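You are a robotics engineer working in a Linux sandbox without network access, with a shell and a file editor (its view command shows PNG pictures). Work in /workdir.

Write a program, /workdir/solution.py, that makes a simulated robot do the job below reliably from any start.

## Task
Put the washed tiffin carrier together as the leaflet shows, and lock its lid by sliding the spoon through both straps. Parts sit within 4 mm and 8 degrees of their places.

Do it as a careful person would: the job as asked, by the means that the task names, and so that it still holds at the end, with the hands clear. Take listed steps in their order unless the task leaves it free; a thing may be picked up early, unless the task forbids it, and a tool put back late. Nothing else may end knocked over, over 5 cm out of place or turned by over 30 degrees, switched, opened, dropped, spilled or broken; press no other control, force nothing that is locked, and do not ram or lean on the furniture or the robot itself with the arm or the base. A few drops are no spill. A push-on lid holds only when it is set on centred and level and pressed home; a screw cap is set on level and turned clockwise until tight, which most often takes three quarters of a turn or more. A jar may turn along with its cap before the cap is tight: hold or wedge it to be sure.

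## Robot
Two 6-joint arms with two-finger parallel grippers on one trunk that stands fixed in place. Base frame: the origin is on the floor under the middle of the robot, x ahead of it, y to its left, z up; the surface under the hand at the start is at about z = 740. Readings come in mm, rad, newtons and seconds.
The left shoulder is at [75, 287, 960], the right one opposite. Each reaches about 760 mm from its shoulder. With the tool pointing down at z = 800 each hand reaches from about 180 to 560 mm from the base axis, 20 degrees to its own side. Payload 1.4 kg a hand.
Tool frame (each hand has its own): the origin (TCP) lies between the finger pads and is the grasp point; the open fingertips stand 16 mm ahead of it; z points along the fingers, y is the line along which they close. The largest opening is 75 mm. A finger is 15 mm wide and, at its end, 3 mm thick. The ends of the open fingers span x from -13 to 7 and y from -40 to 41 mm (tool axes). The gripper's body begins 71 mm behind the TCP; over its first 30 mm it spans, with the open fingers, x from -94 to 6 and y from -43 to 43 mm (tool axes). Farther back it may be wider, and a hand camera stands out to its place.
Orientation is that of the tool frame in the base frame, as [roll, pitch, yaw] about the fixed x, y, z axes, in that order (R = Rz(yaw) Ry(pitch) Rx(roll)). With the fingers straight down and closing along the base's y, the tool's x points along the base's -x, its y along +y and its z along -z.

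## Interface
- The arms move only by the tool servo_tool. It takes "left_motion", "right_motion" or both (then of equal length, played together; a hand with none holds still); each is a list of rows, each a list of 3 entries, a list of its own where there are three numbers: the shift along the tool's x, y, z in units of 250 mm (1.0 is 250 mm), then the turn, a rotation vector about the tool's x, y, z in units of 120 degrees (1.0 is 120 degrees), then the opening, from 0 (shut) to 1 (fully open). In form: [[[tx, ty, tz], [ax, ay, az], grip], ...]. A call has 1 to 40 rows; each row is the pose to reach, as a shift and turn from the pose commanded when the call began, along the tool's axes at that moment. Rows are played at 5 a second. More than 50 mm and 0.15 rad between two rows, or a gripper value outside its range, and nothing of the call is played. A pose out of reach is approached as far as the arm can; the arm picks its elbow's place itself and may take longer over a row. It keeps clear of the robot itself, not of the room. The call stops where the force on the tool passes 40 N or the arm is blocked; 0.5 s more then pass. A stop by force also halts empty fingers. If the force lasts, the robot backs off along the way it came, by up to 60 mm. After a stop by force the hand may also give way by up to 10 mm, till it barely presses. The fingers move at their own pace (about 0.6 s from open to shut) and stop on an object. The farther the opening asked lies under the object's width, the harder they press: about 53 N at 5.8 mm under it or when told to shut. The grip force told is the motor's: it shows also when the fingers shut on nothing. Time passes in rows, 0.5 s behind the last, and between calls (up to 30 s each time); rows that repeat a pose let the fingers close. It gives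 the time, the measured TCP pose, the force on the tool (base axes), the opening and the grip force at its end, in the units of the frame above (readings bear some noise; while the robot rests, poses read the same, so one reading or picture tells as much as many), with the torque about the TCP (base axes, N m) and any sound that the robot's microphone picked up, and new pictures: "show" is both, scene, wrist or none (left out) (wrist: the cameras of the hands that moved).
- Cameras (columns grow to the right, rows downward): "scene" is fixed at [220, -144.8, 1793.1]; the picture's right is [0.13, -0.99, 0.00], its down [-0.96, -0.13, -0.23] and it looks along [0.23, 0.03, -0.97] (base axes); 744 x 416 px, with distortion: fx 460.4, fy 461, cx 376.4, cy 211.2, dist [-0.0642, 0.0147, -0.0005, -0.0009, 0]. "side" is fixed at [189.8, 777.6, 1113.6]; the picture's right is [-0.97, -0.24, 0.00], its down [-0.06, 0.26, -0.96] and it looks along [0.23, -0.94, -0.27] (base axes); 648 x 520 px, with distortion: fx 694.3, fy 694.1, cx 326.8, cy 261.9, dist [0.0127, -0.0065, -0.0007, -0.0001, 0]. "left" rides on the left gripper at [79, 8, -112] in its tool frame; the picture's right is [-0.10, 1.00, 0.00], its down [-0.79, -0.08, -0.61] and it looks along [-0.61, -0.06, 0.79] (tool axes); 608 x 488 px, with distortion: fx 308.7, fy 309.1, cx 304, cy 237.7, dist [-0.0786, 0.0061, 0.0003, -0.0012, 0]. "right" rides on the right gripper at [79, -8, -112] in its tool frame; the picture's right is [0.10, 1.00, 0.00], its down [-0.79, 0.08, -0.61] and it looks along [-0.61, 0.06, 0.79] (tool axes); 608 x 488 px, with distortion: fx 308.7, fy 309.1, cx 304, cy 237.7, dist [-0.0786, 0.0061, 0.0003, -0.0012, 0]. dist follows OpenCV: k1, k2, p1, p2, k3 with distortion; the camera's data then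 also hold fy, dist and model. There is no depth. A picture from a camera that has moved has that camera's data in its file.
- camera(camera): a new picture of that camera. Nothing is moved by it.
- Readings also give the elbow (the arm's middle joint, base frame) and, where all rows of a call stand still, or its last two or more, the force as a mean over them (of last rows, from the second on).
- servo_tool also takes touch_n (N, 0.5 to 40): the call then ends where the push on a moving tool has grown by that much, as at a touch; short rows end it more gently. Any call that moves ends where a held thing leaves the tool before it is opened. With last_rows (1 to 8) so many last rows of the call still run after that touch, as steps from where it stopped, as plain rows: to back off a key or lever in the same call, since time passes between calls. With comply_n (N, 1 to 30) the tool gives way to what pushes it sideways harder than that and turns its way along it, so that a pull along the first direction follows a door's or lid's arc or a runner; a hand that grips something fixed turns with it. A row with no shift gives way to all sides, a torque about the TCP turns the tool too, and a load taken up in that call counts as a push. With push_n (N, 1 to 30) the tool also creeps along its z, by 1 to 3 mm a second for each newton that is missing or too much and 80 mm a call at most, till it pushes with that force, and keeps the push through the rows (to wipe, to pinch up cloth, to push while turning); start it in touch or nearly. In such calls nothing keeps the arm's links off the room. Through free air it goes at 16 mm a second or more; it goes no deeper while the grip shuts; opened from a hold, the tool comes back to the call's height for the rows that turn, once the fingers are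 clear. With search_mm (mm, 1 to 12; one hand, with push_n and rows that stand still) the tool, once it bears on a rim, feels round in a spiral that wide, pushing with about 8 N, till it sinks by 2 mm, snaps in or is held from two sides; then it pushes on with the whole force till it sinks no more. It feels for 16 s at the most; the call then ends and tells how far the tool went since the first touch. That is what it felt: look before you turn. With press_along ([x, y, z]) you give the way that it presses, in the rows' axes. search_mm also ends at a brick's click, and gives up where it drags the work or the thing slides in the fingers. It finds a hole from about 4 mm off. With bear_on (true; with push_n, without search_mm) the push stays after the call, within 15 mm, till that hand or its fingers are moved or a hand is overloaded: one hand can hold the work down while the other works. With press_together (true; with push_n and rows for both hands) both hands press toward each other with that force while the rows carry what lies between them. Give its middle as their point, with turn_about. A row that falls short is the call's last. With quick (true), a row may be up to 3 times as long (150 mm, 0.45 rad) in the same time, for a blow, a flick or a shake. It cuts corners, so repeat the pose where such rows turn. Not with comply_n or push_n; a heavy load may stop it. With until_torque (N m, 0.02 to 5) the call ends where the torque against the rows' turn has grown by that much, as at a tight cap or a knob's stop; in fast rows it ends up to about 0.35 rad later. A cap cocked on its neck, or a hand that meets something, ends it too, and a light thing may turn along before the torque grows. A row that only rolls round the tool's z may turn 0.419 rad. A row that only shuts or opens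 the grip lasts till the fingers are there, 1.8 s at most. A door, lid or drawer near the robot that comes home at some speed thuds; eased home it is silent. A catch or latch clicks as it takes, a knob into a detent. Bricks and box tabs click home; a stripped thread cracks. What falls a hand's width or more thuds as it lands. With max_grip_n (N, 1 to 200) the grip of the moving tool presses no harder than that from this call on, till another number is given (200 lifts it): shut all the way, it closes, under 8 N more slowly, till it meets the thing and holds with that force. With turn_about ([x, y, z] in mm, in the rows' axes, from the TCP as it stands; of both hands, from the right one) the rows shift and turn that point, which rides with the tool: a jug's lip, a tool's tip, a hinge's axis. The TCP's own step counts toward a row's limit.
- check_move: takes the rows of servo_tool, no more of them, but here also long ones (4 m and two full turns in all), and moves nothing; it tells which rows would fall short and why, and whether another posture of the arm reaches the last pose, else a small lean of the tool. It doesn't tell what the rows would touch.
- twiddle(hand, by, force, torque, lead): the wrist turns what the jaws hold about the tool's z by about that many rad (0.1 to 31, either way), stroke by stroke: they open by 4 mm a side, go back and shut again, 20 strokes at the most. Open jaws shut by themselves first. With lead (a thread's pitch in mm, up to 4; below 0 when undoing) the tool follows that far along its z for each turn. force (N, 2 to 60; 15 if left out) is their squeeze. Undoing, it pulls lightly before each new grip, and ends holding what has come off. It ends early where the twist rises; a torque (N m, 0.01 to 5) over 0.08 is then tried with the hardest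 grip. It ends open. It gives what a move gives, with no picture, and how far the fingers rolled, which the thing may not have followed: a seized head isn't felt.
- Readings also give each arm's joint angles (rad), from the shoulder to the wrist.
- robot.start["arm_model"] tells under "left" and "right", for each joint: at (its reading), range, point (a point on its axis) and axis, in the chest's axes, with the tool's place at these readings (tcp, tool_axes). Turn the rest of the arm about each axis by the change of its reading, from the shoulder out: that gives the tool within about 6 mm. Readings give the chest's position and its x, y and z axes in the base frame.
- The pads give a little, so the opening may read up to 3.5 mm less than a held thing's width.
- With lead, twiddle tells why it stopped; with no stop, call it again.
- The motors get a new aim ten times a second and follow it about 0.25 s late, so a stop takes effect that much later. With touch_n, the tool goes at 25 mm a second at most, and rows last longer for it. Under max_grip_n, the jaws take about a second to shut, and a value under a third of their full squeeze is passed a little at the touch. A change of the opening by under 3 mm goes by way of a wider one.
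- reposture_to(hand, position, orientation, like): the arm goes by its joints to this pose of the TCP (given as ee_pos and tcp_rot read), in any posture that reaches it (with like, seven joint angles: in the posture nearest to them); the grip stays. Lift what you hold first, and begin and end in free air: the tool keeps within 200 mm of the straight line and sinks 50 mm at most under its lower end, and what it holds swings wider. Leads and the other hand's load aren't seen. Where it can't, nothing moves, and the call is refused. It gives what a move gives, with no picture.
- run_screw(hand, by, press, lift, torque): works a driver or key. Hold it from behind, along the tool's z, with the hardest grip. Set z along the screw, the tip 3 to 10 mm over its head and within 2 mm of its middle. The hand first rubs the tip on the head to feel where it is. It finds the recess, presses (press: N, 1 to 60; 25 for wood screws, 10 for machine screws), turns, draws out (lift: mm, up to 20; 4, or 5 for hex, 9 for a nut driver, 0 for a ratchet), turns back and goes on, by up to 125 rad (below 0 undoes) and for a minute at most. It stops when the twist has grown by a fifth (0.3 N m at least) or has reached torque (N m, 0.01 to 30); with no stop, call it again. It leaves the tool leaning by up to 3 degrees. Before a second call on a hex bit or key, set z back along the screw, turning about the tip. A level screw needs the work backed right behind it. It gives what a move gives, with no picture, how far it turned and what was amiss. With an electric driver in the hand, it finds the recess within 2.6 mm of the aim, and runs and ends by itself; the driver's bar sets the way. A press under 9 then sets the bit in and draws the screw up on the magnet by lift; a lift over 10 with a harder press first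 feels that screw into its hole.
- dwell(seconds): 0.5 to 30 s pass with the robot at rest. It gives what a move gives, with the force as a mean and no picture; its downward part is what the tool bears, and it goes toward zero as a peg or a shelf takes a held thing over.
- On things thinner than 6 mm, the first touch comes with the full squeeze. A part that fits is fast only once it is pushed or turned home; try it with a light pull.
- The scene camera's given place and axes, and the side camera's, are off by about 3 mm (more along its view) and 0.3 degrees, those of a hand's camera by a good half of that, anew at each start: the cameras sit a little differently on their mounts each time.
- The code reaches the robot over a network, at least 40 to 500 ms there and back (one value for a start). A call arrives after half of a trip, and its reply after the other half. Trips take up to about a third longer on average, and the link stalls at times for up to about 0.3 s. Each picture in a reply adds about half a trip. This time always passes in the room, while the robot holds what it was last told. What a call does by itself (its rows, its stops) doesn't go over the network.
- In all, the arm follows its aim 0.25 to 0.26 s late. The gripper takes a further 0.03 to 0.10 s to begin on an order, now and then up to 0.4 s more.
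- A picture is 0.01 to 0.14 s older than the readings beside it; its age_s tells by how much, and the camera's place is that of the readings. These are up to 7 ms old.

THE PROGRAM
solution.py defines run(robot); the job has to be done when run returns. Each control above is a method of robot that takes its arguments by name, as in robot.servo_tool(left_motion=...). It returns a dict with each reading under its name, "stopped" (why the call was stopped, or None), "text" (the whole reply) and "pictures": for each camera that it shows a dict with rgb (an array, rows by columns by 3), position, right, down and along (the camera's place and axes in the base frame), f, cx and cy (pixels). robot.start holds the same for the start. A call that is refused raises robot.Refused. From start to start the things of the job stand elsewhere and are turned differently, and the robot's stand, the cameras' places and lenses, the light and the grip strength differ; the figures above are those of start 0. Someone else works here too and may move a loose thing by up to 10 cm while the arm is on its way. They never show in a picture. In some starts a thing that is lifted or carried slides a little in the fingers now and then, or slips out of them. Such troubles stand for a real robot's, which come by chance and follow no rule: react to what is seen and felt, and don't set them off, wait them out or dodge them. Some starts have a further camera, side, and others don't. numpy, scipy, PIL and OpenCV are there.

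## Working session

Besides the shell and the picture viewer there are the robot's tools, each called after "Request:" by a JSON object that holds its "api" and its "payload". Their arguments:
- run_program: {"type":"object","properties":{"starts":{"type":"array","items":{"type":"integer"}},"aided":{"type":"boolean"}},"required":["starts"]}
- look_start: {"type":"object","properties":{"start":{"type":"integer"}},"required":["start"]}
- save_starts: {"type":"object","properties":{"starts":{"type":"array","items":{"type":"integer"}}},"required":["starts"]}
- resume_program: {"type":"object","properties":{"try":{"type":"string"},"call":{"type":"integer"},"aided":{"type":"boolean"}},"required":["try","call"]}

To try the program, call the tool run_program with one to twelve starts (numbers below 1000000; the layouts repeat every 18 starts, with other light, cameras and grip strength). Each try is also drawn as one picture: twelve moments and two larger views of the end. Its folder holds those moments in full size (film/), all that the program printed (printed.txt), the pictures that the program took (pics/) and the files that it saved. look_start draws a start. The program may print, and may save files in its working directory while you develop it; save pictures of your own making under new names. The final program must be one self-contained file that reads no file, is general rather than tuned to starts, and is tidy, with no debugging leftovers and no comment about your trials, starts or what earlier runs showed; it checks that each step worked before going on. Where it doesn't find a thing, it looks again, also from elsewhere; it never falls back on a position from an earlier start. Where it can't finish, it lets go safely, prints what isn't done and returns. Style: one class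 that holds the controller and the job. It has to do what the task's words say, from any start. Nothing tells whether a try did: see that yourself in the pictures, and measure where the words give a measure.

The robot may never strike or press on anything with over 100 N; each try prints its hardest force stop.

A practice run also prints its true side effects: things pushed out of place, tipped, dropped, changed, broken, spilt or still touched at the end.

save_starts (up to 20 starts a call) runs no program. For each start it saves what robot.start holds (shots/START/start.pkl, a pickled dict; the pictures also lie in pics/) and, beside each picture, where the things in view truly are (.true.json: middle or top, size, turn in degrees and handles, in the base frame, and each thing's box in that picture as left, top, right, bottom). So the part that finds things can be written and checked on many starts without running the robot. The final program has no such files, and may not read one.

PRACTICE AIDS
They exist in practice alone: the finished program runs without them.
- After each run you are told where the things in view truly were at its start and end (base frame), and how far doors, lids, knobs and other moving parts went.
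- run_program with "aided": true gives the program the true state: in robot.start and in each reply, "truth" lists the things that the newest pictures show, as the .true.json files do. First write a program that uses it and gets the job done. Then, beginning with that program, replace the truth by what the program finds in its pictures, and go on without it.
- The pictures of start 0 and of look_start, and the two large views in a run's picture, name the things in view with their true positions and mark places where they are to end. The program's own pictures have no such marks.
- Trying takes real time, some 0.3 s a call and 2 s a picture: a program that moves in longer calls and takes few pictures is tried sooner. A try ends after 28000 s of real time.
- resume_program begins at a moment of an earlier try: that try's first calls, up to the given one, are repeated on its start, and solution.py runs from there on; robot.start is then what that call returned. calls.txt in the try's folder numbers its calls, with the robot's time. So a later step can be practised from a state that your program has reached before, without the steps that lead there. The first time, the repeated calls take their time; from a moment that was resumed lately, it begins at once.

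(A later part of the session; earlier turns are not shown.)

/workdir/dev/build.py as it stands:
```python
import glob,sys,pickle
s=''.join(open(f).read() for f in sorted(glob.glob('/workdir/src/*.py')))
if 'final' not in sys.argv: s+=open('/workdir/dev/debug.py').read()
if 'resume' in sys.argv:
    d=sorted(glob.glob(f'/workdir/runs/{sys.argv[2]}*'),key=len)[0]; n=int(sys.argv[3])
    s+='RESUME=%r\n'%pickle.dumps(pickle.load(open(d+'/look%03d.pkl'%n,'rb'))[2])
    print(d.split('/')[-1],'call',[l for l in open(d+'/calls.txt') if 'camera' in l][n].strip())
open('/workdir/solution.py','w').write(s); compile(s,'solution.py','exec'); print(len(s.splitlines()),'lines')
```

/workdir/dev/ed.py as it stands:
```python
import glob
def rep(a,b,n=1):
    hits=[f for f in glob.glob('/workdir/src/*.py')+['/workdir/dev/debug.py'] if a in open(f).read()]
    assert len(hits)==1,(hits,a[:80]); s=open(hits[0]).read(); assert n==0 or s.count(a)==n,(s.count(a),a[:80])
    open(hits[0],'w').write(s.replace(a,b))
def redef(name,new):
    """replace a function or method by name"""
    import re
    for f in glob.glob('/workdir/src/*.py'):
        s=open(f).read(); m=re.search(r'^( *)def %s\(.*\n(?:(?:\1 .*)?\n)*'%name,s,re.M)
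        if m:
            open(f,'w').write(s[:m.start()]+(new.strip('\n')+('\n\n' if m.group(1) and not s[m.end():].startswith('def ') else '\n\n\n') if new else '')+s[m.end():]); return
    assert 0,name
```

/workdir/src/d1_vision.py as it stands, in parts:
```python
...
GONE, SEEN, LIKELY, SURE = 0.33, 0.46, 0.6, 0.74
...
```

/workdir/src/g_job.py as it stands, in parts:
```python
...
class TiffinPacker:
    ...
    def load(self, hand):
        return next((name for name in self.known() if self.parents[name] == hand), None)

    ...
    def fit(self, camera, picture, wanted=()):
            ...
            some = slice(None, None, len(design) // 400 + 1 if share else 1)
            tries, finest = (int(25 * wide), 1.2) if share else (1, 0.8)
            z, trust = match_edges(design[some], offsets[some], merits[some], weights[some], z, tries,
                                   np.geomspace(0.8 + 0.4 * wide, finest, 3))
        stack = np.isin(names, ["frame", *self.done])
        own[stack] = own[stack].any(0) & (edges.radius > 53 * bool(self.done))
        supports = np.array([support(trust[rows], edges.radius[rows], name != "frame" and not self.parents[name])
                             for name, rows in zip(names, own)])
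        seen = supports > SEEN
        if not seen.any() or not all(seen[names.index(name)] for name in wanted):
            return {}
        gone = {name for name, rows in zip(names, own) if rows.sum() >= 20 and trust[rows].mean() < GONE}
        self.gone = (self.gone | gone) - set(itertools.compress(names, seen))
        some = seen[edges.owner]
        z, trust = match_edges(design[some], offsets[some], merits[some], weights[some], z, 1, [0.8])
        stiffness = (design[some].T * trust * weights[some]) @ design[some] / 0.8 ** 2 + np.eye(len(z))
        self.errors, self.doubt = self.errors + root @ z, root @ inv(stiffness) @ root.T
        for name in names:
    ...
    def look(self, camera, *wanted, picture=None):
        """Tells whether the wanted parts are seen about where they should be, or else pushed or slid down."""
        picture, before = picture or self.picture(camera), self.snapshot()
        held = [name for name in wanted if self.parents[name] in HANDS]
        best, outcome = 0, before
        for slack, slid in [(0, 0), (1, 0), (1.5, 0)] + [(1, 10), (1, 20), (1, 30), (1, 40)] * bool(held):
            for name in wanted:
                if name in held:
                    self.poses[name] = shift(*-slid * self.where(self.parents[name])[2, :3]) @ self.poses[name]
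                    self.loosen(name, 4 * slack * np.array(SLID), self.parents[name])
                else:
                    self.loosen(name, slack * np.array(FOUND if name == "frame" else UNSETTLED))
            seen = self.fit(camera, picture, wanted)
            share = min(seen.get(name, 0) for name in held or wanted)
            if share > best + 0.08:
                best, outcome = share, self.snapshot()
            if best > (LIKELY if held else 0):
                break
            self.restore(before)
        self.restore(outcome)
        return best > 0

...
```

View /workdir/v/a.png

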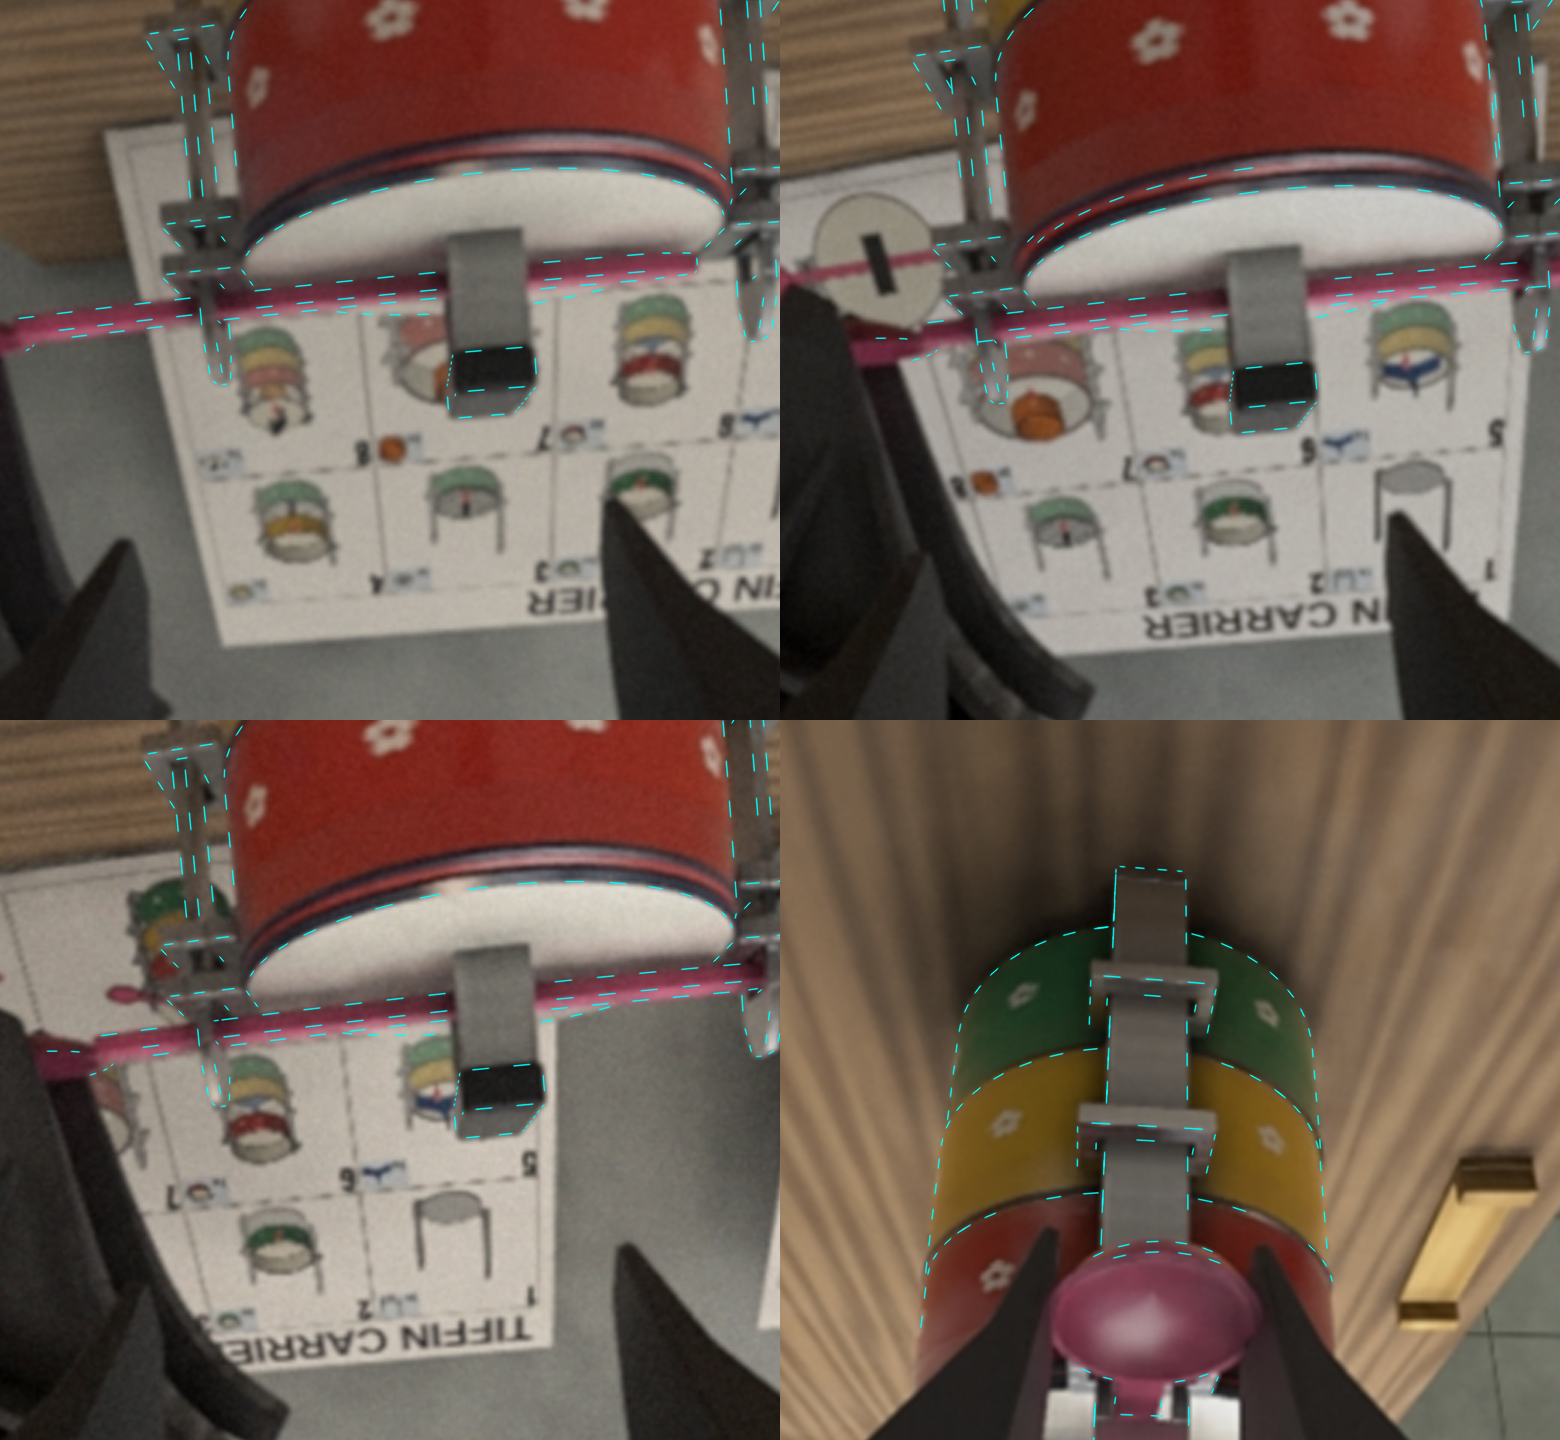

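```bash
cd /workdir && cat src/d1_vision.py; grep -n "spoon" src/c*.py src/b_mesh.py
```

```text
# ---------------------------------------------------------------- edges in pictures

STEP = 0.5  # px between the samples of a profile across an edge
# Support for a part: too little for it to be there, enough where it is expected, enough anywhere, beyond doubt.
GONE, SEEN, LIKELY, SURE = 0.33, 0.46, 0.6, 0.74


def camera_pose(picture):
    axes = np.array([picture["right"], picture["down"], picture["along"]], float).T
    return pose(picture["position"], Rotation.from_matrix(axes).as_matrix())


def project(picture, points):
    """Pixels of points given in the camera's axes; those out of its sight land far outside."""
    depth = np.maximum(points[..., 2], 1e-3)
    x, y = np.clip(points[..., 0] / depth, -3, 3), np.clip(points[..., 1] / depth, -3, 3)
    k1, k2, p1, p2, k3 = picture.get("dist", np.zeros(5))
    r2 = np.minimum(x * x + y * y, 2.5)
    radial = 1 + r2 * (k1 + r2 * (k2 + r2 * k3))
    u = x * radial + 2 * p1 * x * y + p2 * (r2 + 2 * x * x)
    v = y * radial + p1 * (r2 + 2 * y * y) + 2 * p2 * x * y
    return np.stack([picture["f"] * u + picture["cx"], picture.get("fy", picture["f"]) * v + picture["cy"]], -1)


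def in_picture(picture, pixels, margin=3):
    rows, columns = picture["rgb"].shape[:2]
    return ((pixels > margin) & (pixels < (columns - 1 - margin, rows - 1 - margin))).all(-1)


def sample(image, pixels):
    flat = pixels.reshape(-1, 2).astype(np.float32)
    sheet = np.pad(flat, ((0, 256 - len(flat) % 256), (0, 0))).reshape(-1, 256, 2)
    values = cv2.remap(image, sheet, None, cv2.INTER_LINEAR, borderMode=cv2.BORDER_REPLICATE)
    return values.reshape(sheet.size // 2, -1)[:len(flat)].reshape(pixels.shape[:-1] + image.shape[2:])


def cast(bodies, rays):
    """Depth, paint, normal and body that each ray (z = 1) meets first; bodies are (mesh, pose in the camera)."""
    depth, paint = np.full(len(rays), 1e5), np.full(len(rays), ANY)
    normal, owner = np.zeros((len(rays), 3)), np.full(len(rays), -1)
    for k, (shape, where) in enumerate(bodies):
        faces, normals = carry(where, shape.faces), shape.normals @ where[:3, :3].T
        offsets = (faces[:, 0] * normals).sum(1)
        front = (offsets < 0) & (faces[..., 2].max(1) > 5)
        if not front.any():
            continue
        faces, normals, offsets = faces[front], normals[front], offsets[front]
        flat = (faces[..., :2] / np.maximum(faces[..., 2:], 1)).reshape(-1, 2)
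        near = np.flatnonzero(((rays[:, :2] > flat.min(0)) & (rays[:, :2] < flat.max(0))).all(1))
        walls = np.cross(faces, np.roll(faces, 1, 1)).astype(np.float32)
        some = rays[near].astype(np.float32)
        inside = np.logical_and.reduce([some @ walls[:, i].T >= -1e-3 for i in range(4)])
        ray, face = np.nonzero(inside)
        ray = near[ray]
        hit = offsets[face] / np.minimum((rays[ray] * normals[face]).sum(1), -1e-9)
        np.minimum.at(depth, ray, hit)
        ray, face = ray[hit <= depth[ray]], face[hit <= depth[ray]]
        paint[ray], normal[ray], owner[ray] = shape.paints[front][face], normals[face], k
    return depth, paint, normal, owner


def visible_edges(picture, bodies, screens=()):
    """The pieces of the bodies' edges that the picture should show, with the paint on either side."""
    ends, owner, radius = [], [], []
    for k, (shape, where) in enumerate(bodies):
        front = ((inv(where)[:3, 3] - shape.faces[:, 0]) * shape.normals).sum(1) > 0
        one, two = front[shape.first], front[shape.second]
        plain = (one & (shape.paints[shape.first] != ANY)) | (two & (shape.paints[shape.second] != ANY))
        chosen = np.flatnonzero(((one != two) | shape.sharp) & plain)
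        ends.append(carry(where, shape.edges[chosen]))
        owner.append(np.full(len(chosen), k))
        radius.append(norm(shape.edges[chosen].mean(1)[:, :2], axis=1))
    ends, owner, radius = np.concatenate(ends), np.concatenate(owner), np.concatenate(radius)
    pixels = project(picture, ends)
    keep = (in_picture(picture, pixels) & (ends[..., 2] > 25)).all(1)
    keep &= norm(pixels[:, 1] - pixels[:, 0], axis=1) > 1.2
    ends, owner, radius, pixels = ends[keep], owner[keep], radius[keep], pixels[keep]
    flat = ends / ends[..., 2:]
    across = np.cross((0, 0, 1), unit(flat[:, 1] - flat[:, 0])) / picture["f"]
    points = np.einsum("pe,nec->npc", [[0.8, 0.2], [0.2, 0.8]], ends)
    probes = np.einsum("s,nc->nsc", [-2.4, -1.2, -0.05, 0.05, 1.2, 2.4], across)
    rays = (points / points[..., 2:])[:, :, None] + probes[:, None]
    depth, paint, normal, met = (a.reshape(rays.shape[:3] + a.shape[1:])
                                 for a in cast([*bodies, *screens], rays.reshape(-1, 3)))
    behind = depth - points[..., 2:]
    free = (behind[..., 2:4].max(2) > -0.5) & (met < len(bodies)).all(2) & (met == owner[:, None, None]).any(2)
    flush = (normal[:, :, [0, 2, 3]] * normal[:, :, [2, 3, 5]]).sum(3) > 0.8
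    alike = (paint[..., 2] == paint[..., 3]) | np.isin(paint[..., 2:4], (STEEL, STRAP)).all(2)
    faint = alike & (abs(behind[..., 2:4]).max(2) < 4) & (flush[..., 1] | ~flush[..., 0] | ~flush[..., 2])
    keep = (free & ~faint).all(1)
    middle, pixels = ends[keep].mean(1), pixels[keep]
    along = pixels[:, 1] - pixels[:, 0]
    across = unit(along)[:, ::-1] * (-1, 1)
    moved = project(picture, middle[:, None] + 0.01 * np.eye(3)) - project(picture, middle)[:, None]
    return SimpleNamespace(middle=middle, pixels=pixels, along=along, across=across, owner=owner[keep],
                           pull=np.einsum("nkc,nc->nk", moved, across) / 0.01, paints=paint[keep, 0][:, [1, 4]],
                           radius=radius[keep])


def colour_features(rgb):
    logs = np.log(rgb + 12.0)
    return np.stack([logs[..., 0] - logs[..., 1], logs[..., 2] - logs[..., 1], np.minimum(logs.max(-1), 5.4)], -1)


def edge_candidates(picture, edges, reach):
    """For each piece, the offsets and merits of the edges that are seen across it."""
    offsets = np.arange(-reach - 2, reach + 2.1, STEP)
    points = edges.pixels[:, :1] + np.linspace(0.1, 0.9, 7)[:, None] * edges.along[:, None]
    pixels = points[:, :, None] + offsets[:, None] * edges.across[:, None, None]
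    profile = sample(picture["rgb"], pixels).mean(1)
    slope = norm(ndimage.gaussian_filter1d(profile, 1.0, axis=1, order=1), axis=2) / STEP
    before, after = np.roll(slope, 1, 1), np.roll(slope, -1, 1)
    peak = (slope > before) & (slope >= after) & (abs(offsets) <= reach) & in_picture(picture, pixels[:, 3], 1)
    place = offsets + STEP * 0.5 * (after - before) / np.maximum(2 * slope - before - after, 1e-6)
    contrast = slope / (profile.mean(2) + 40)
    merit = peak * contrast ** 2 / (contrast ** 2 + 0.09 ** 2)
    merit *= np.minimum(1, 2.5 * slope / (ndimage.maximum_filter1d(slope, 11, axis=1) + 1e-6)) ** 2
    features = colour_features(profile)
    for side, roll in ((0, 3), (1, -3)):
        merit *= 0.15 + 0.85 * np.roll(paint_match(features, edges.paints[:, side, None]), roll, 1)
    best = np.argsort(-merit, axis=1)[:, :3 + reach // 6]
    merit = np.take_along_axis(merit, best, 1)
    return np.where(merit > 0, np.take_along_axis(place, best, 1), 0), merit


def paint_match(features, paints):
    """How well colours suit paints, from 0 to 1."""
    off = features - PAINT_MEAN[paints]
    return 1 / (1 + (np.einsum("...i,...ij->...j", off, PAINT_WEIGHT[paints]) ** 2).sum(-1) ** 2 / 64)


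def match_edges(design, offsets, merits, weights, origin, tries, widths):
    """The most likely z, a standard normal, where design @ (z - origin) should equal one offset of each row."""
    strength, axes = np.linalg.eigh(design.T @ design)
    axes = axes.T[::-1][:max(1, (strength > 0.04).sum())]
    small = (design @ axes.T).astype(np.float32)
    aims = (offsets + (design @ origin)[:, None]).astype(np.float32)
    merits, weights = merits.astype(np.float32), weights.astype(np.float32)
    guess = np.random.default_rng(len(design)).standard_normal((tries, len(axes))).astype(np.float32)
    guess[:, 8:] *= 0.5
    guess[0] = axes @ origin
    for width in widths:
        for _ in range(5):
            miss = aims - (guess @ small.T)[..., None]
            share = merits * np.exp(np.maximum(-0.5 * (miss / width) ** 2, -30))
            total = share.sum(2) + 0.12
            trust = weights * (1 - 0.12 / total)
            stiffness = (small.T * trust.mean(0)) @ small / width ** 2 + np.eye(len(axes))
            force = (weights * (share * miss).sum(2) / total) @ small / width ** 2 - guess
            score = np.log(total) @ weights - 0.5 * (guess ** 2).sum(1)
            guess = guess + (force @ inv(stiffness)).astype(np.float32)
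        order = np.argsort(-score)
        guess, trust = guess[order], trust[order]
        seen = guess[:80] @ small.T
        twin = np.triu(abs(seen[:, None] - seen).max(2) < 0.4 * width, 1).any(0)
        guess = guess[:80][~twin][:max(4, len(guess) // 3)]
    return guess[0] @ axes, trust[0] / weights


def support(trust, radius, stands_free):
    """The share of a part's edges that were met; its ears, straps, knob or bowl have to be met as well."""
    bands = [(radius > 57, 0.11), (radius > 85, 0.2), ((radius < 30) & stands_free, 0.2)]
    shares = [trust[band].mean() + grace for band, grace in bands if band.sum() >= 6]
    return min([trust.mean(), *shares]) if len(trust) >= 10 else 0


src/c1_shapes.py:20:def spoon():
src/c1_shapes.py:39:    "spoon": spoon(),
src/c1_shapes.py:42:FOLDS = {"frame": 2, "green": 2, "rack": 72, "yellow": 2, "divider": 3, "red": 2, "cup": 72, "lid": 2, "spoon": 1}
```

```bash
cd /workdir && cat > /tmp/e.py <<'E'
exec(open('/workdir/dev/ed.py').read())
rep('''        seen = supports > SEEN
''','''        if self.parents.get("spoon"):
            supports[names.index("spoon")] += 0.08  # from close by, many of its edges run pink on pink
        seen = supports > SEEN
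''')
rep('if share > best + 0.08:','if share > best + 0.1:')
E
python3 /tmp/e.py; python3 dev/build.py; cat dev/ev.sh; cat dev/chk.py; ls dev
```

```text
1800 lines
for d in runs/$1*; do echo "== $d"; grep -n "JUMP\|!!\|REACH\|STOP\|SOUND\|fit#.*\(left\|right\) FAIL\|END\|Error" $d/log.txt | sed 's/: */:/' | awk '{k=$1; sub(/^[0-9]*:/,"",k); if(k!=p || k !~ /fit#|REACH/) print; p=k}' | cut -c1-${2:-130} | head -${3:-14}; done
# end check from the last truth pickles of aided runs
exec(open('/workdir/dev/rl.py').read())
for d in sorted(glob.glob(f'/workdir/runs/{sys.argv[1]}*')):
    o={}
    for f in sorted(glob.glob(d+'/look*.pkl')):
        tr=pickle.load(open(f,'rb'))[3]
        if 'frame' in tr:
            for n in tr: o[n]=inv(_tp(tr['frame']))@_tp(tr[n])
    print(d.split('/')[-1],*['%s %.1f/%.0f'%(n[:3],norm(o[n][:2,3]),wrap(yaw_of(o[n]),np.pi/3)/DEG if FOLDS[n]<9 else 0) for n in ORDER])
D.json
an1.py
ba.py
base0.py
base1.py
base2.py
build.py
cams.pkl
chk.py
colours.py
debug.py
ed.py
ev.sh
fd.py
ft.py
lead.py
lib.py
mont.py
off.py
ov.py
rl.py
sends.py
shapes.py
t1.py
t2.py
t3.py
t4.py
t5.py
t6.py
t7.py
t8.py
t9.py
truefits.pkl
```

Request:
{"api": "run_program", "payload": {"starts": [37,55,23,39,40,42,43,44], "aided": true}}

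```text
start 37: the program ran to its end; ended at 768 s after 404 calls; force stops 0; side effects: none; picture: runs/034_start37/film.png
truly, at the start (base frame, mm): tiffin frame middle [596.0, 61.0, 820.0], turned -161.0 degrees; green tin middle [393.0, -206.0, 763.0], turned -178.0 degrees; yellow tin middle [587.0, 261.0, 763.0], turned -19.0 degrees; red tin middle [398.0, 324.0, 763.0], turned -161.0 degrees; rice rack middle [432.0, 152.0, 755.0], turned -96.0 degrees; divider middle [437.0, 1.0, 755.0], turned 151.0 degrees; sauce cup middle [536.0, -61.0, 754.0], turned -100.0 degrees; tiffin lid middle [554.0, -198.0, 762.0], turned -1.0 degrees; long spoon middle [326.0, 32.0, 757.0], turned -93.0 degrees; spoon rest middle [326.0, 35.0, 748.0], turned -93.0 degrees; thumb nut middle [356.0, 480.0, 748.0], turned -90.0 degrees; new washer middle [441.0, 475.0, 759.0], turned -90.0 degrees; knurled headgear middle [526.0, 465.0, 778.0], turned -90.0 degrees; bell cover middle [596.0, 550.0, 760.0], turned -90.0 degrees
truly, at the end (base frame, mm): tiffin frame middle [450.0, 0.0, 820.0], turned -90.0 degrees; green tin middle [450.0, 0.0, 767.0], turned -90.0 degrees; yellow tin middle [451.0, -2.0, 809.0], turned -90.0 degrees; red tin middle [451.0, -1.0, 851.0], turned 90.0 degrees; rice rack middle [449.0, 0.0, 766.0], turned 174.0 degrees; divider middle [440.0, 4.0, 808.0], turned 150.0 degrees; sauce cup middle [450.0, 0.0, 849.0], turned -160.0 degrees; tiffin lid middle [450.0, 1.0, 890.0], turned -90.0 degrees; long spoon middle [449.0, -21.0, 881.0], turned -90.0 degrees; thumb nut middle [356.0, 480.0, 748.0], turned -90.0 degrees; spoon rest middle [326.0, 35.0, 748.0], turned -93.0 degrees; new washer middle [441.0, 475.0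, 759.0], turned -90.0 degrees; cross handle middle [361.0, 725.0, 746.0], turned -75.0 degrees

start 55: the program ran to its end; ended at 834 s after 392 calls; force stops 0; side effects: none; picture: runs/034_start55/film.png
truly, at the start (base frame, mm): tiffin frame middle [596.0, 61.0, 820.0], turned -161.0 degrees; green tin middle [393.0, -206.0, 763.0], turned -178.0 degrees; yellow tin middle [587.0, 261.0, 763.0], turned -19.0 degrees; red tin middle [398.0, 324.0, 763.0], turned -161.0 degrees; rice rack middle [432.0, 152.0, 755.0], turned -96.0 degrees; divider middle [437.0, 1.0, 755.0], turned 151.0 degrees; sauce cup middle [536.0, -61.0, 754.0], turned -100.0 degrees; tiffin lid middle [554.0, -198.0, 762.0], turned -1.0 degrees; long spoon middle [326.0, 32.0, 757.0], turned -93.0 degrees; spoon rest middle [326.0, 35.0, 748.0], turned -93.0 degrees; thumb nut middle [356.0, 480.0, 748.0], turned -90.0 degrees; new washer middle [441.0, 475.0, 759.0], turned -90.0 degrees; knurled headgear middle [526.0, 465.0, 778.0], turned -90.0 degrees
truly, at the end (base frame, mm): tiffin frame middle [452.0, 2.0, 820.0], turned -90.0 degrees; green tin middle [452.0, 2.0, 767.0], turned -90.0 degrees; yellow tin middle [453.0, 3.0, 809.0], turned -90.0 degrees; red tin middle [452.0, 2.0, 851.0], turned 90.0 degrees; rice rack middle [453.0, 2.0, 766.0], turned 173.0 degrees; divider middle [442.0, 8.0, 808.0], turned 149.0 degrees; sauce cup middle [453.0, 2.0, 849.0], turned -143.0 degrees; tiffin lid middle [453.0, 2.0, 890.0], turned -90.0 degrees; long spoon middle [452.0, -19.0, 881.0], turned -90.0 degrees; thumb nut middle [356.0, 480.0, 748.0], turned -90.0 degrees; spoon rest middle [326.0, 35.0, 748.0], turned -93.0 degrees; new washer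 middle [441.0, 475.0, 759.0], turned -90.0 degrees; cross handle middle [361.0, 725.0, 746.0], turned -75.0 degrees

start 23: the program ran to its end; ended at 721 s after 375 calls; force stops 0; side effects: none; picture: runs/034_start23/film.png
truly, at the start (base frame, mm): tiffin frame middle [446.0, 0.0, 820.0], turned -90.0 degrees; green tin middle [290.0, -231.0, 763.0], turned -58.0 degrees; yellow tin middle [495.0, 237.0, 763.0], turned -107.0 degrees; red tin middle [286.0, 284.0, 763.0], turned 114.0 degrees; rice rack middle [322.0, 88.0, 755.0], turned -98.0 degrees; divider middle [309.0, -67.0, 755.0], turned 8.0 degrees; sauce cup middle [540.0, 32.0, 754.0], turned 100.0 degrees; tiffin lid middle [476.0, -168.0, 762.0], turned -2.0 degrees; long spoon middle [225.0, -4.0, 757.0], turned -94.0 degrees; spoon rest middle [225.0, -1.0, 748.0], turned -94.0 degrees; new washer middle [341.0, 425.0, 759.0], turned -90.0 degrees; thumb nut middle [256.0, 430.0, 748.0], turned -90.0 degrees; knurled headgear middle [426.0, 415.0, 778.0], turned -90.0 degrees
truly, at the end (base frame, mm): tiffin frame middle [446.0, 0.0, 820.0], turned -90.0 degrees; green tin middle [446.0, 0.0, 767.0], turned 89.0 degrees; yellow tin middle [447.0, 0.0, 809.0], turned -90.0 degrees; red tin middle [446.0, 0.0, 851.0], turned 90.0 degrees; rice rack middle [446.0, 0.0, 766.0], turned -161.0 degrees; divider middle [447.0, -12.0, 808.0], turned -90.0 degrees; sauce cup middle [445.0, -2.0, 849.0], turned 24.0 degrees; tiffin lid middle [447.0, -1.0, 890.0], turned -90.0 degrees; long spoon middle [446.0, -21.0, 881.0], turned -90.0 degrees; spoon rest middle [225.0, -1.0, 748.0], turned -94.0 degrees; thumb nut middle [256.0, 430.0, 748.0], turned -90.0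 degrees; cross handle middle [261.0, 675.0, 746.0], turned -75.0 degrees; new washer middle [341.0, 425.0, 759.0], turned -90.0 degrees; knurled headgear middle [426.0, 415.0, 778.0], turned -90.0 degrees

start 39: the program ran to its end; ended at 724 s after 378 calls; force stops 0; side effects: none; picture: runs/034_start39/film.png
truly, at the start (base frame, mm): tiffin frame middle [593.0, -86.0, 820.0], turned -100.0 degrees; green tin middle [402.0, -342.0, 763.0], turned -1.0 degrees; yellow tin middle [529.0, 114.0, 763.0], turned 89.0 degrees; red tin middle [372.0, 167.0, 763.0], turned -178.0 degrees; rice rack middle [437.0, -55.0, 755.0], turned -98.0 degrees; divider middle [439.0, -199.0, 755.0], turned -33.0 degrees; sauce cup middle [544.0, -229.0, 754.0], turned -168.0 degrees; tiffin lid middle [571.0, -332.0, 762.0], turned -1.0 degrees; long spoon middle [338.0, -122.0, 757.0], turned -90.0 degrees; spoon rest middle [338.0, -118.0, 748.0], turned -90.0 degrees; thumb nut middle [356.0, 330.0, 748.0], turned -90.0 degrees; new washer middle [441.0, 325.0, 759.0], turned -90.0 degrees; knurled headgear middle [526.0, 315.0, 778.0], turned -90.0 degrees
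truly, at the end (base frame, mm): tiffin frame middle [422.0, -17.0, 820.0], turned -90.0 degrees; green tin middle [424.0, -15.0, 767.0], turned 90.0 degrees; yellow tin middle [422.0, -16.0, 809.0], turned 91.0 degrees; red tin middle [422.0, -17.0, 851.0], turned 90.0 degrees; rice rack middle [423.0, -17.0, 766.0], turned 168.0 degrees; divider middle [423.0, -27.0, 808.0], turned -90.0 degrees; sauce cup middle [423.0, -18.0, 849.0], turned 177.0 degrees; tiffin lid middle [422.0, -18.0, 890.0], turned 90.0 degrees; long spoon middle [423.0, -38.0, 881.0], turned -90.0 degrees; spoon rest middle [338.0, -118.0, 748.0], turned -90.0 degrees; cross handle middle [361.0, 575.0, 746.0], turned -75.0 degrees; thumb nut middle [356.0, 330.0, 748.0], turned -90.0 degrees

start 40: the program ran to its end; ended at 684 s after 357 calls; force stops 0; side effects: none; picture: runs/034_start40/film.png
truly, at the start (base frame, mm): tiffin frame middle [487.0, -46.0, 820.0], turned 1.0 degrees; green tin middle [292.0, -336.0, 763.0], turned -93.0 degrees; yellow tin middle [439.0, 198.0, 763.0], turned 87.0 degrees; red tin middle [277.0, 147.0, 763.0], turned -6.0 degrees; rice rack middle [339.0, -50.0, 755.0], turned -88.0 degrees; divider middle [351.0, -189.0, 755.0], turned -148.0 degrees; sauce cup middle [488.0, -183.0, 754.0], turned 21.0 degrees; tiffin lid middle [468.0, -347.0, 762.0], turned -106.0 degrees; long spoon middle [248.0, -126.0, 757.0], turned -88.0 degrees; spoon rest middle [248.0, -123.0, 748.0], turned -88.0 degrees; thumb nut middle [256.0, 330.0, 748.0], turned -90.0 degrees; new washer middle [341.0, 325.0, 759.0], turned -90.0 degrees; knurled headgear middle [426.0, 315.0, 778.0], turned -90.0 degrees; tiffin leaflet middle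 [685.0, -100.0, 873.0], turned -90.0 degrees
truly, at the end (base frame, mm): tiffin frame middle [468.0, -17.0, 820.0], turned -90.0 degrees; green tin middle [469.0, -18.0, 767.0], turned 91.0 degrees; yellow tin middle [468.0, -16.0, 809.0], turned 91.0 degrees; red tin middle [467.0, -17.0, 851.0], turned -90.0 degrees; rice rack middle [468.0, -17.0, 766.0], turned -179.0 degrees; divider middle [458.0, -11.0, 808.0], turned 150.0 degrees; sauce cup middle [468.0, -17.0, 849.0], turned -40.0 degrees; tiffin lid middle [468.0, -16.0, 890.0], turned -90.0 degrees; long spoon middle [467.0, -37.0, 881.0], turned -90.0 degrees; spoon rest middle [248.0, -123.0, 748.0], turned -88.0 degrees; cross handle middle [261.0, 575.0, 746.0], turned -75.0 degrees; thumb nut middle [256.0, 330.0, 748.0], turned -90.0 degrees; new washer middle [341.0, 325.0, 759.0], turned -90.0 degrees; scrap tray middle [391.0, 615.0, 753.0], turned -88.0 degrees; knurled headgear middle [426.0, 315.0, 778.0], turned -90.0 degrees

start 42: the program ran to its end; ended at 844 s after 424 calls; force stops 0; side effects: none; picture: runs/034_start42/film.png
truly, at the start (base frame, mm): tiffin frame middle [533.0, -137.0, 820.0], turned -95.0 degrees; green tin middle [328.0, -411.0, 763.0], turned -174.0 degrees; yellow tin middle [497.0, 85.0, 763.0], turned 87.0 degrees; red tin middle [327.0, 118.0, 763.0], turned -110.0 degrees; rice rack middle [387.0, -85.0, 755.0], turned -88.0 degrees; divider middle [394.0, -244.0, 755.0], turned -41.0 degrees; sauce cup middle [552.0, -268.0, 754.0], turned -43.0 degrees; tiffin lid middle [523.0, -388.0, 762.0], turned 7.0 degrees; long spoon middle [287.0, -148.0, 757.0], turned -93.0 degrees; spoon rest middle [287.0, -145.0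, 748.0], turned -93.0 degrees; thumb nut middle [306.0, 280.0, 748.0], turned -90.0 degrees; new washer middle [391.0, 275.0, 759.0], turned -90.0 degrees; knurled headgear middle [476.0, 265.0, 778.0], turned -90.0 degrees; tiffin leaflet middle [735.0, -150.0, 873.0], turned -90.0 degrees
truly, at the end (base frame, mm): tiffin frame middle [411.0, -31.0, 820.0], turned -96.0 degrees; green tin middle [413.0, -32.0, 767.0], turned -96.0 degrees; yellow tin middle [412.0, -32.0, 809.0], turned 83.0 degrees; red tin middle [412.0, -30.0, 851.0], turned -96.0 degrees; rice rack middle [411.0, -32.0, 766.0], turned -170.0 degrees; divider middle [411.0, -44.0, 808.0], turned -96.0 degrees; sauce cup middle [412.0, -31.0, 849.0], turned -125.0 degrees; tiffin lid middle [411.0, -32.0, 890.0], turned 84.0 degrees; long spoon middle [410.0, -52.0, 881.0], turned -96.0 degrees; spoon rest middle [287.0, -145.0, 748.0], turned -93.0 degrees; cross handle middle [311.0, 525.0, 746.0], turned -75.0 degrees; thumb nut middle [306.0, 280.0, 748.0], turned -90.0 degrees; scrap tray middle [441.0, 565.0, 753.0], turned -88.0 degrees
Trying again: the left hand did not get there: stopped in row 10 (left hand): the held thing left the tool; the commanded pose is now the measured one.

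start 43: the program ran to its end; ended at 705 s after 339 calls; force stops 0; side effects: none; picture: runs/034_start43/film.png
truly, at the start (base frame, mm): tiffin frame middle [542.0, -80.0, 820.0], turned -91.0 degrees; green tin middle [338.0, -406.0, 763.0], turned 143.0 degrees; yellow tin middle [500.0, 149.0, 763.0], turned -96.0 degrees; red tin middle [335.0, 141.0, 763.0], turned 122.0 degrees; rice rack middle [420.0, -128.0, 755.0], turned -90.0 degrees; divider middle [359.0, -249.0, 755.0], turned -91.0 degrees; sauce cup middle [509.0, -244.0, 754.0], turned -124.0 degrees; tiffin lid middle [539.0, -381.0, 762.0], turned -6.0 degrees; long spoon middle [269.0, -119.0, 757.0], turned -95.0 degrees; spoon rest middle [269.0, -116.0, 748.0], turned -95.0 degrees; thumb nut middle [306.0, 280.0, 748.0], turned -90.0 degrees; new washer middle [391.0, 275.0, 759.0], turned -90.0 degrees; knurled headgear middle [476.0, 265.0, 778.0], turned -90.0 degrees; bell cover middle [546.0, 350.0, 760.0], turned -90.0 degrees; tiffin leaflet middle [735.0, -150.0, 873.0], turned -90.0 degrees
truly, at the end (base frame, mm): tiffin frame middle [421.0, 1.0, 820.0], turned -89.0 degrees; green tin middle [420.0, 1.0, 767.0], turned -89.0 degrees; yellow tin middle [420.0, 1.0, 809.0], turned -89.0 degrees; red tin middle [421.0, 1.0, 851.0], turned 91.0 degrees; rice rack middle [419.0, 2.0, 766.0], turned -89.0 degrees; divider middle [422.0, -11.0, 808.0], turned -89.0 degrees; sauce cup middle [422.0, 1.0, 849.0], turned 162.0 degrees; tiffin lid middle [421.0, 2.0, 890.0], turned 91.0 degrees; long spoon middle [422.0, -21.0, 881.0], turned -89.0 degrees; spoon rest middle [269.0, -116.0, 748.0], turned -95.0 degrees; cross handle middle [311.0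, 525.0, 746.0], turned -75.0 degrees; thumb nut middle [306.0, 280.0, 748.0], turned -90.0 degrees; scrap tray middle [441.0, 565.0, 753.0], turned -88.0 degrees

start 44: the program ran to its end; ended at 658 s after 312 calls; force stops 0; side effects: none; picture: runs/034_start44/film.png
truly, at the start (base frame, mm): tiffin frame middle [567.0, -133.0, 820.0], turned -84.0 degrees; green tin middle [359.0, -391.0, 763.0], turned -154.0 degrees; yellow tin middle [559.0, 84.0, 763.0], turned 76.0 degrees; red tin middle [391.0, 138.0, 763.0], turned 113.0 degrees; rice rack middle [421.0, -101.0, 755.0], turned -91.0 degrees; divider middle [417.0, -238.0, 755.0], turned -36.0 degrees; sauce cup middle [539.0, -304.0, 754.0], turned 130.0 degrees; tiffin lid middle [737.0, -349.0, 762.0], turned -8.0 degrees; long spoon middle [312.0, -132.0, 757.0], turned -92.0 degrees; spoon rest middle [312.0, -129.0, 748.0], turned -92.0 degrees; thumb nut middle [356.0, 280.0, 748.0], turned -90.0 degrees; new washer middle [441.0, 275.0, 759.0], turned -90.0 degrees; knurled headgear middle [526.0, 265.0, 778.0], turned -90.0 degrees
truly, at the end (base frame, mm): tiffin frame middle [428.0, -23.0, 820.0], turned -90.0 degrees; green tin middle [427.0, -22.0, 767.0], turned -89.0 degrees; yellow tin middle [428.0, -23.0, 809.0], turned 90.0 degrees; red tin middle [428.0, -22.0, 851.0], turned 91.0 degrees; rice rack middle [427.0, -22.0, 766.0], turned -161.0 degrees; divider middle [439.0, -18.0, 808.0], turned 30.0 degrees; sauce cup middle [429.0, -22.0, 849.0], turned 96.0 degrees; tiffin lid middle [737.0, -349.0, 762.0], turned -8.0 degrees; long spoon middle [312.0, -132.0, 757.0], turned -92.0 degrees; spoon rest middle [312.0, -129.0, 748.0], turned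 -92.0 degrees; cross handle middle [361.0, 525.0, 746.0], turned -75.0 degrees; thumb nut middle [356.0, 280.0, 748.0], turned -90.0 degrees
Trying again: no way to bring the lid to its place.
Trying again: no way to bring the lid to its place.
Trying again: no way to bring the lid to its place.
Trying again: no way to bring the lid to its place.
Trying again: no way to bring the lid to its place.
Trying again: no way to bring the lid to its place.
Trying again: no way to bring the lid to its place.
Trying again: no way to bring the lid to its place.
Stopped: the lid could not be put in its place. Not done: lid, spoon.
```

```bash
cd /workdir && bash dev/ev.sh 034; python3 - <<'E'
import json,glob,collections
import numpy as np
L=collections.defaultdict(dict)
for s in range(58):
    T={}
    for f in glob.glob(f'/workdir/shots/{s}/**/*.true.json',recursive=True):
        d=json.load(open(f)); d=d if isinstance(d,list) else d.get('things') or d.get('truth')
        for t in d: T[t['name']]=t
    for n,t in T.items():
        if 'centre' in t: L[s%18].setdefault(n,[]).append((s,t['centre'][:2],t.get('yaw')))
for k in sorted(L):
    print(k,L[k].get('tiffin lid'),[ (n,v) for n,v in L[k].items() if np.ptp([x[1] for x in v],axis=0).max()>2 and n!='tiffin lid'])
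E
ls -d runs/*_start8 runs/*_start26
```

```text
== runs/034_start23
289:END t 721.1 cpu 44 pics 90 ['green', 'rack', 'yellow', 'divider', 'red', 'cup', 'lid', 'spoon']
== runs/034_start37
105:fit#32 left FAIL rac?38/30/0
317:END t 767.5 cpu 48 pics 99 ['green', 'rack', 'yellow', 'divider', 'red', 'cup', 'lid', 'spoon']
== runs/034_start39
40:JUMP frame [593.0, -86.0, 820.0] -100.0 -> [628.0, -164.0, 820.0] -101.0 0
41:fit#10 right FAIL fra?136/15/16
319:END t 723.8 cpu 52 pics 98 ['green', 'rack', 'yellow', 'divider', 'red', 'cup', 'lid', 'spoon']
== runs/034_start40
287:END t 684.2 cpu 43 pics 89 ['green', 'rack', 'yellow', 'divider', 'red', 'cup', 'lid', 'spoon']
== runs/034_start42
22:fit#1 left FAIL gre?112/31/39
141:STOP at [500.6 80.3 775.5][-0.6 -0.1 86.6]
142:!! the left hand did not get there: stopped in row 10 (left hand): the held thing left the tool; the commanded pose is now the
171:fit#46 left FAIL yel?120/20/24
357:END t 843.5 cpu 61 pics 105 ['green', 'rack', 'yellow', 'divider', 'red', 'cup', 'lid', 'spoon']
== runs/034_start43
287:END t 705.2 cpu 45 pics 89 ['green', 'rack', 'yellow', 'divider', 'red', 'cup', 'lid', 'spoon']
== runs/034_start44
239:!! no way to bring the lid to its place
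248:!! no way to bring the lid to its place
255:!! no way to bring the lid to its place
262:!! no way to bring the lid to its place
269:!! no way to bring the lid to its place
276:!! no way to bring the lid to its place
283:!! no way to bring the lid to its place
290:!! no way to bring the lid to its place
291:END t 657.2 cpu 47 pics 79 ['green', 'rack', 'yellow', 'divider', 'red', 'cup']
== runs/034_start55
309:END t 834.0 cpu 48 pics 97 ['green', 'rack', 'yellow', 'divider', 'red', 'cup', 'lid', 'spoon']
0 [(0, [532.0, -333.0], 4.0), (18, [532.0, -333.0], 4.0), (36, [532.0, -333.0], 4.0), (54, [532.0, -333.0], 4.0)] []
1 [(1, [554.0, -198.0], -1.0), (19, [554.0, -198.0], -1.0), (37, [554.0, -198.0], -1.0), (55, [554.0, -198.0], -1.0)] []
2 [(2, [580.0, -222.0], 158.0), (20, [580.0, -222.0], 158.0), (38, [580.0, -222.0], 158.0), (56, [580.0, -222.0], 158.0)] []
3 [(3, [571.0, -332.0], -1.0), (21, [571.0, -332.0], -1.0), (39, [571.0, -332.0], -1.0), (57, [571.0, -332.0], -1.0)] []
4 [(4, [468.0, -347.0], -106.0), (22, [468.0, -347.0], -106.0), (40, [468.0, -347.0], -106.0)] []
5 [(5, [476.0, -168.0], -2.0), (23, [476.0, -168.0], -2.0), (41, [476.0, -168.0], -2.0)] []
6 [(6, [523.0, -388.0], 7.0), (24, [523.0, -388.0], 7.0), (42, [523.0, -388.0], 7.0)] []
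7 [(7, [539.0, -381.0], -6.0), (25, [539.0, -381.0], -6.0), (43, [539.0, -381.0], -6.0)] []
8 [(8, [737.0, -349.0], -8.0), (26, [737.0, -349.0], -8.0), (44, [737.0, -349.0], -8.0)] []
9 [(9, [626.0, -329.0], 4.0), (27, [626.0, -329.0], 4.0), (45, [626.0, -329.0], 4.0)] []
10 [(10, [512.0, -319.0], 163.0), (28, [512.0, -319.0], 163.0), (46, [512.0, -319.0], 163.0)] []
11 [(11, [536.0, -300.0], 1.0), (29, [536.0, -300.0], 1.0), (47, [536.0, -300.0], 1.0)] []
12 [(12, [531.0, -305.0], -8.0), (30, [531.0, -305.0], -8.0), (48, [531.0, -305.0], -8.0)] []
13 [(13, [593.0, -193.0], 9.0), (31, [593.0, -193.0], 9.0), (49, [593.0, -193.0], 9.0)] []
14 [(14, [564.0, -324.0], 22.0), (32, [564.0, -324.0], 22.0), (50, [564.0, -324.0], 22.0)] []
15 [(15, [514.0, -326.0], 2.0), (33, [514.0, -326.0], 2.0), (51, [514.0, -326.0], 2.0)] []
16 [(16, [524.0, -286.0], 7.0), (34, [524.0, -286.0], 7.0), (52, [524.0, -286.0], 7.0)] []
17 [(17, [523.0, -327.0], 1.0), (35, [523.0, -327.0], 1.0), (53, [523.0, -327.0], 1.0)] []
runs/017_start8
runs/032_start26
```

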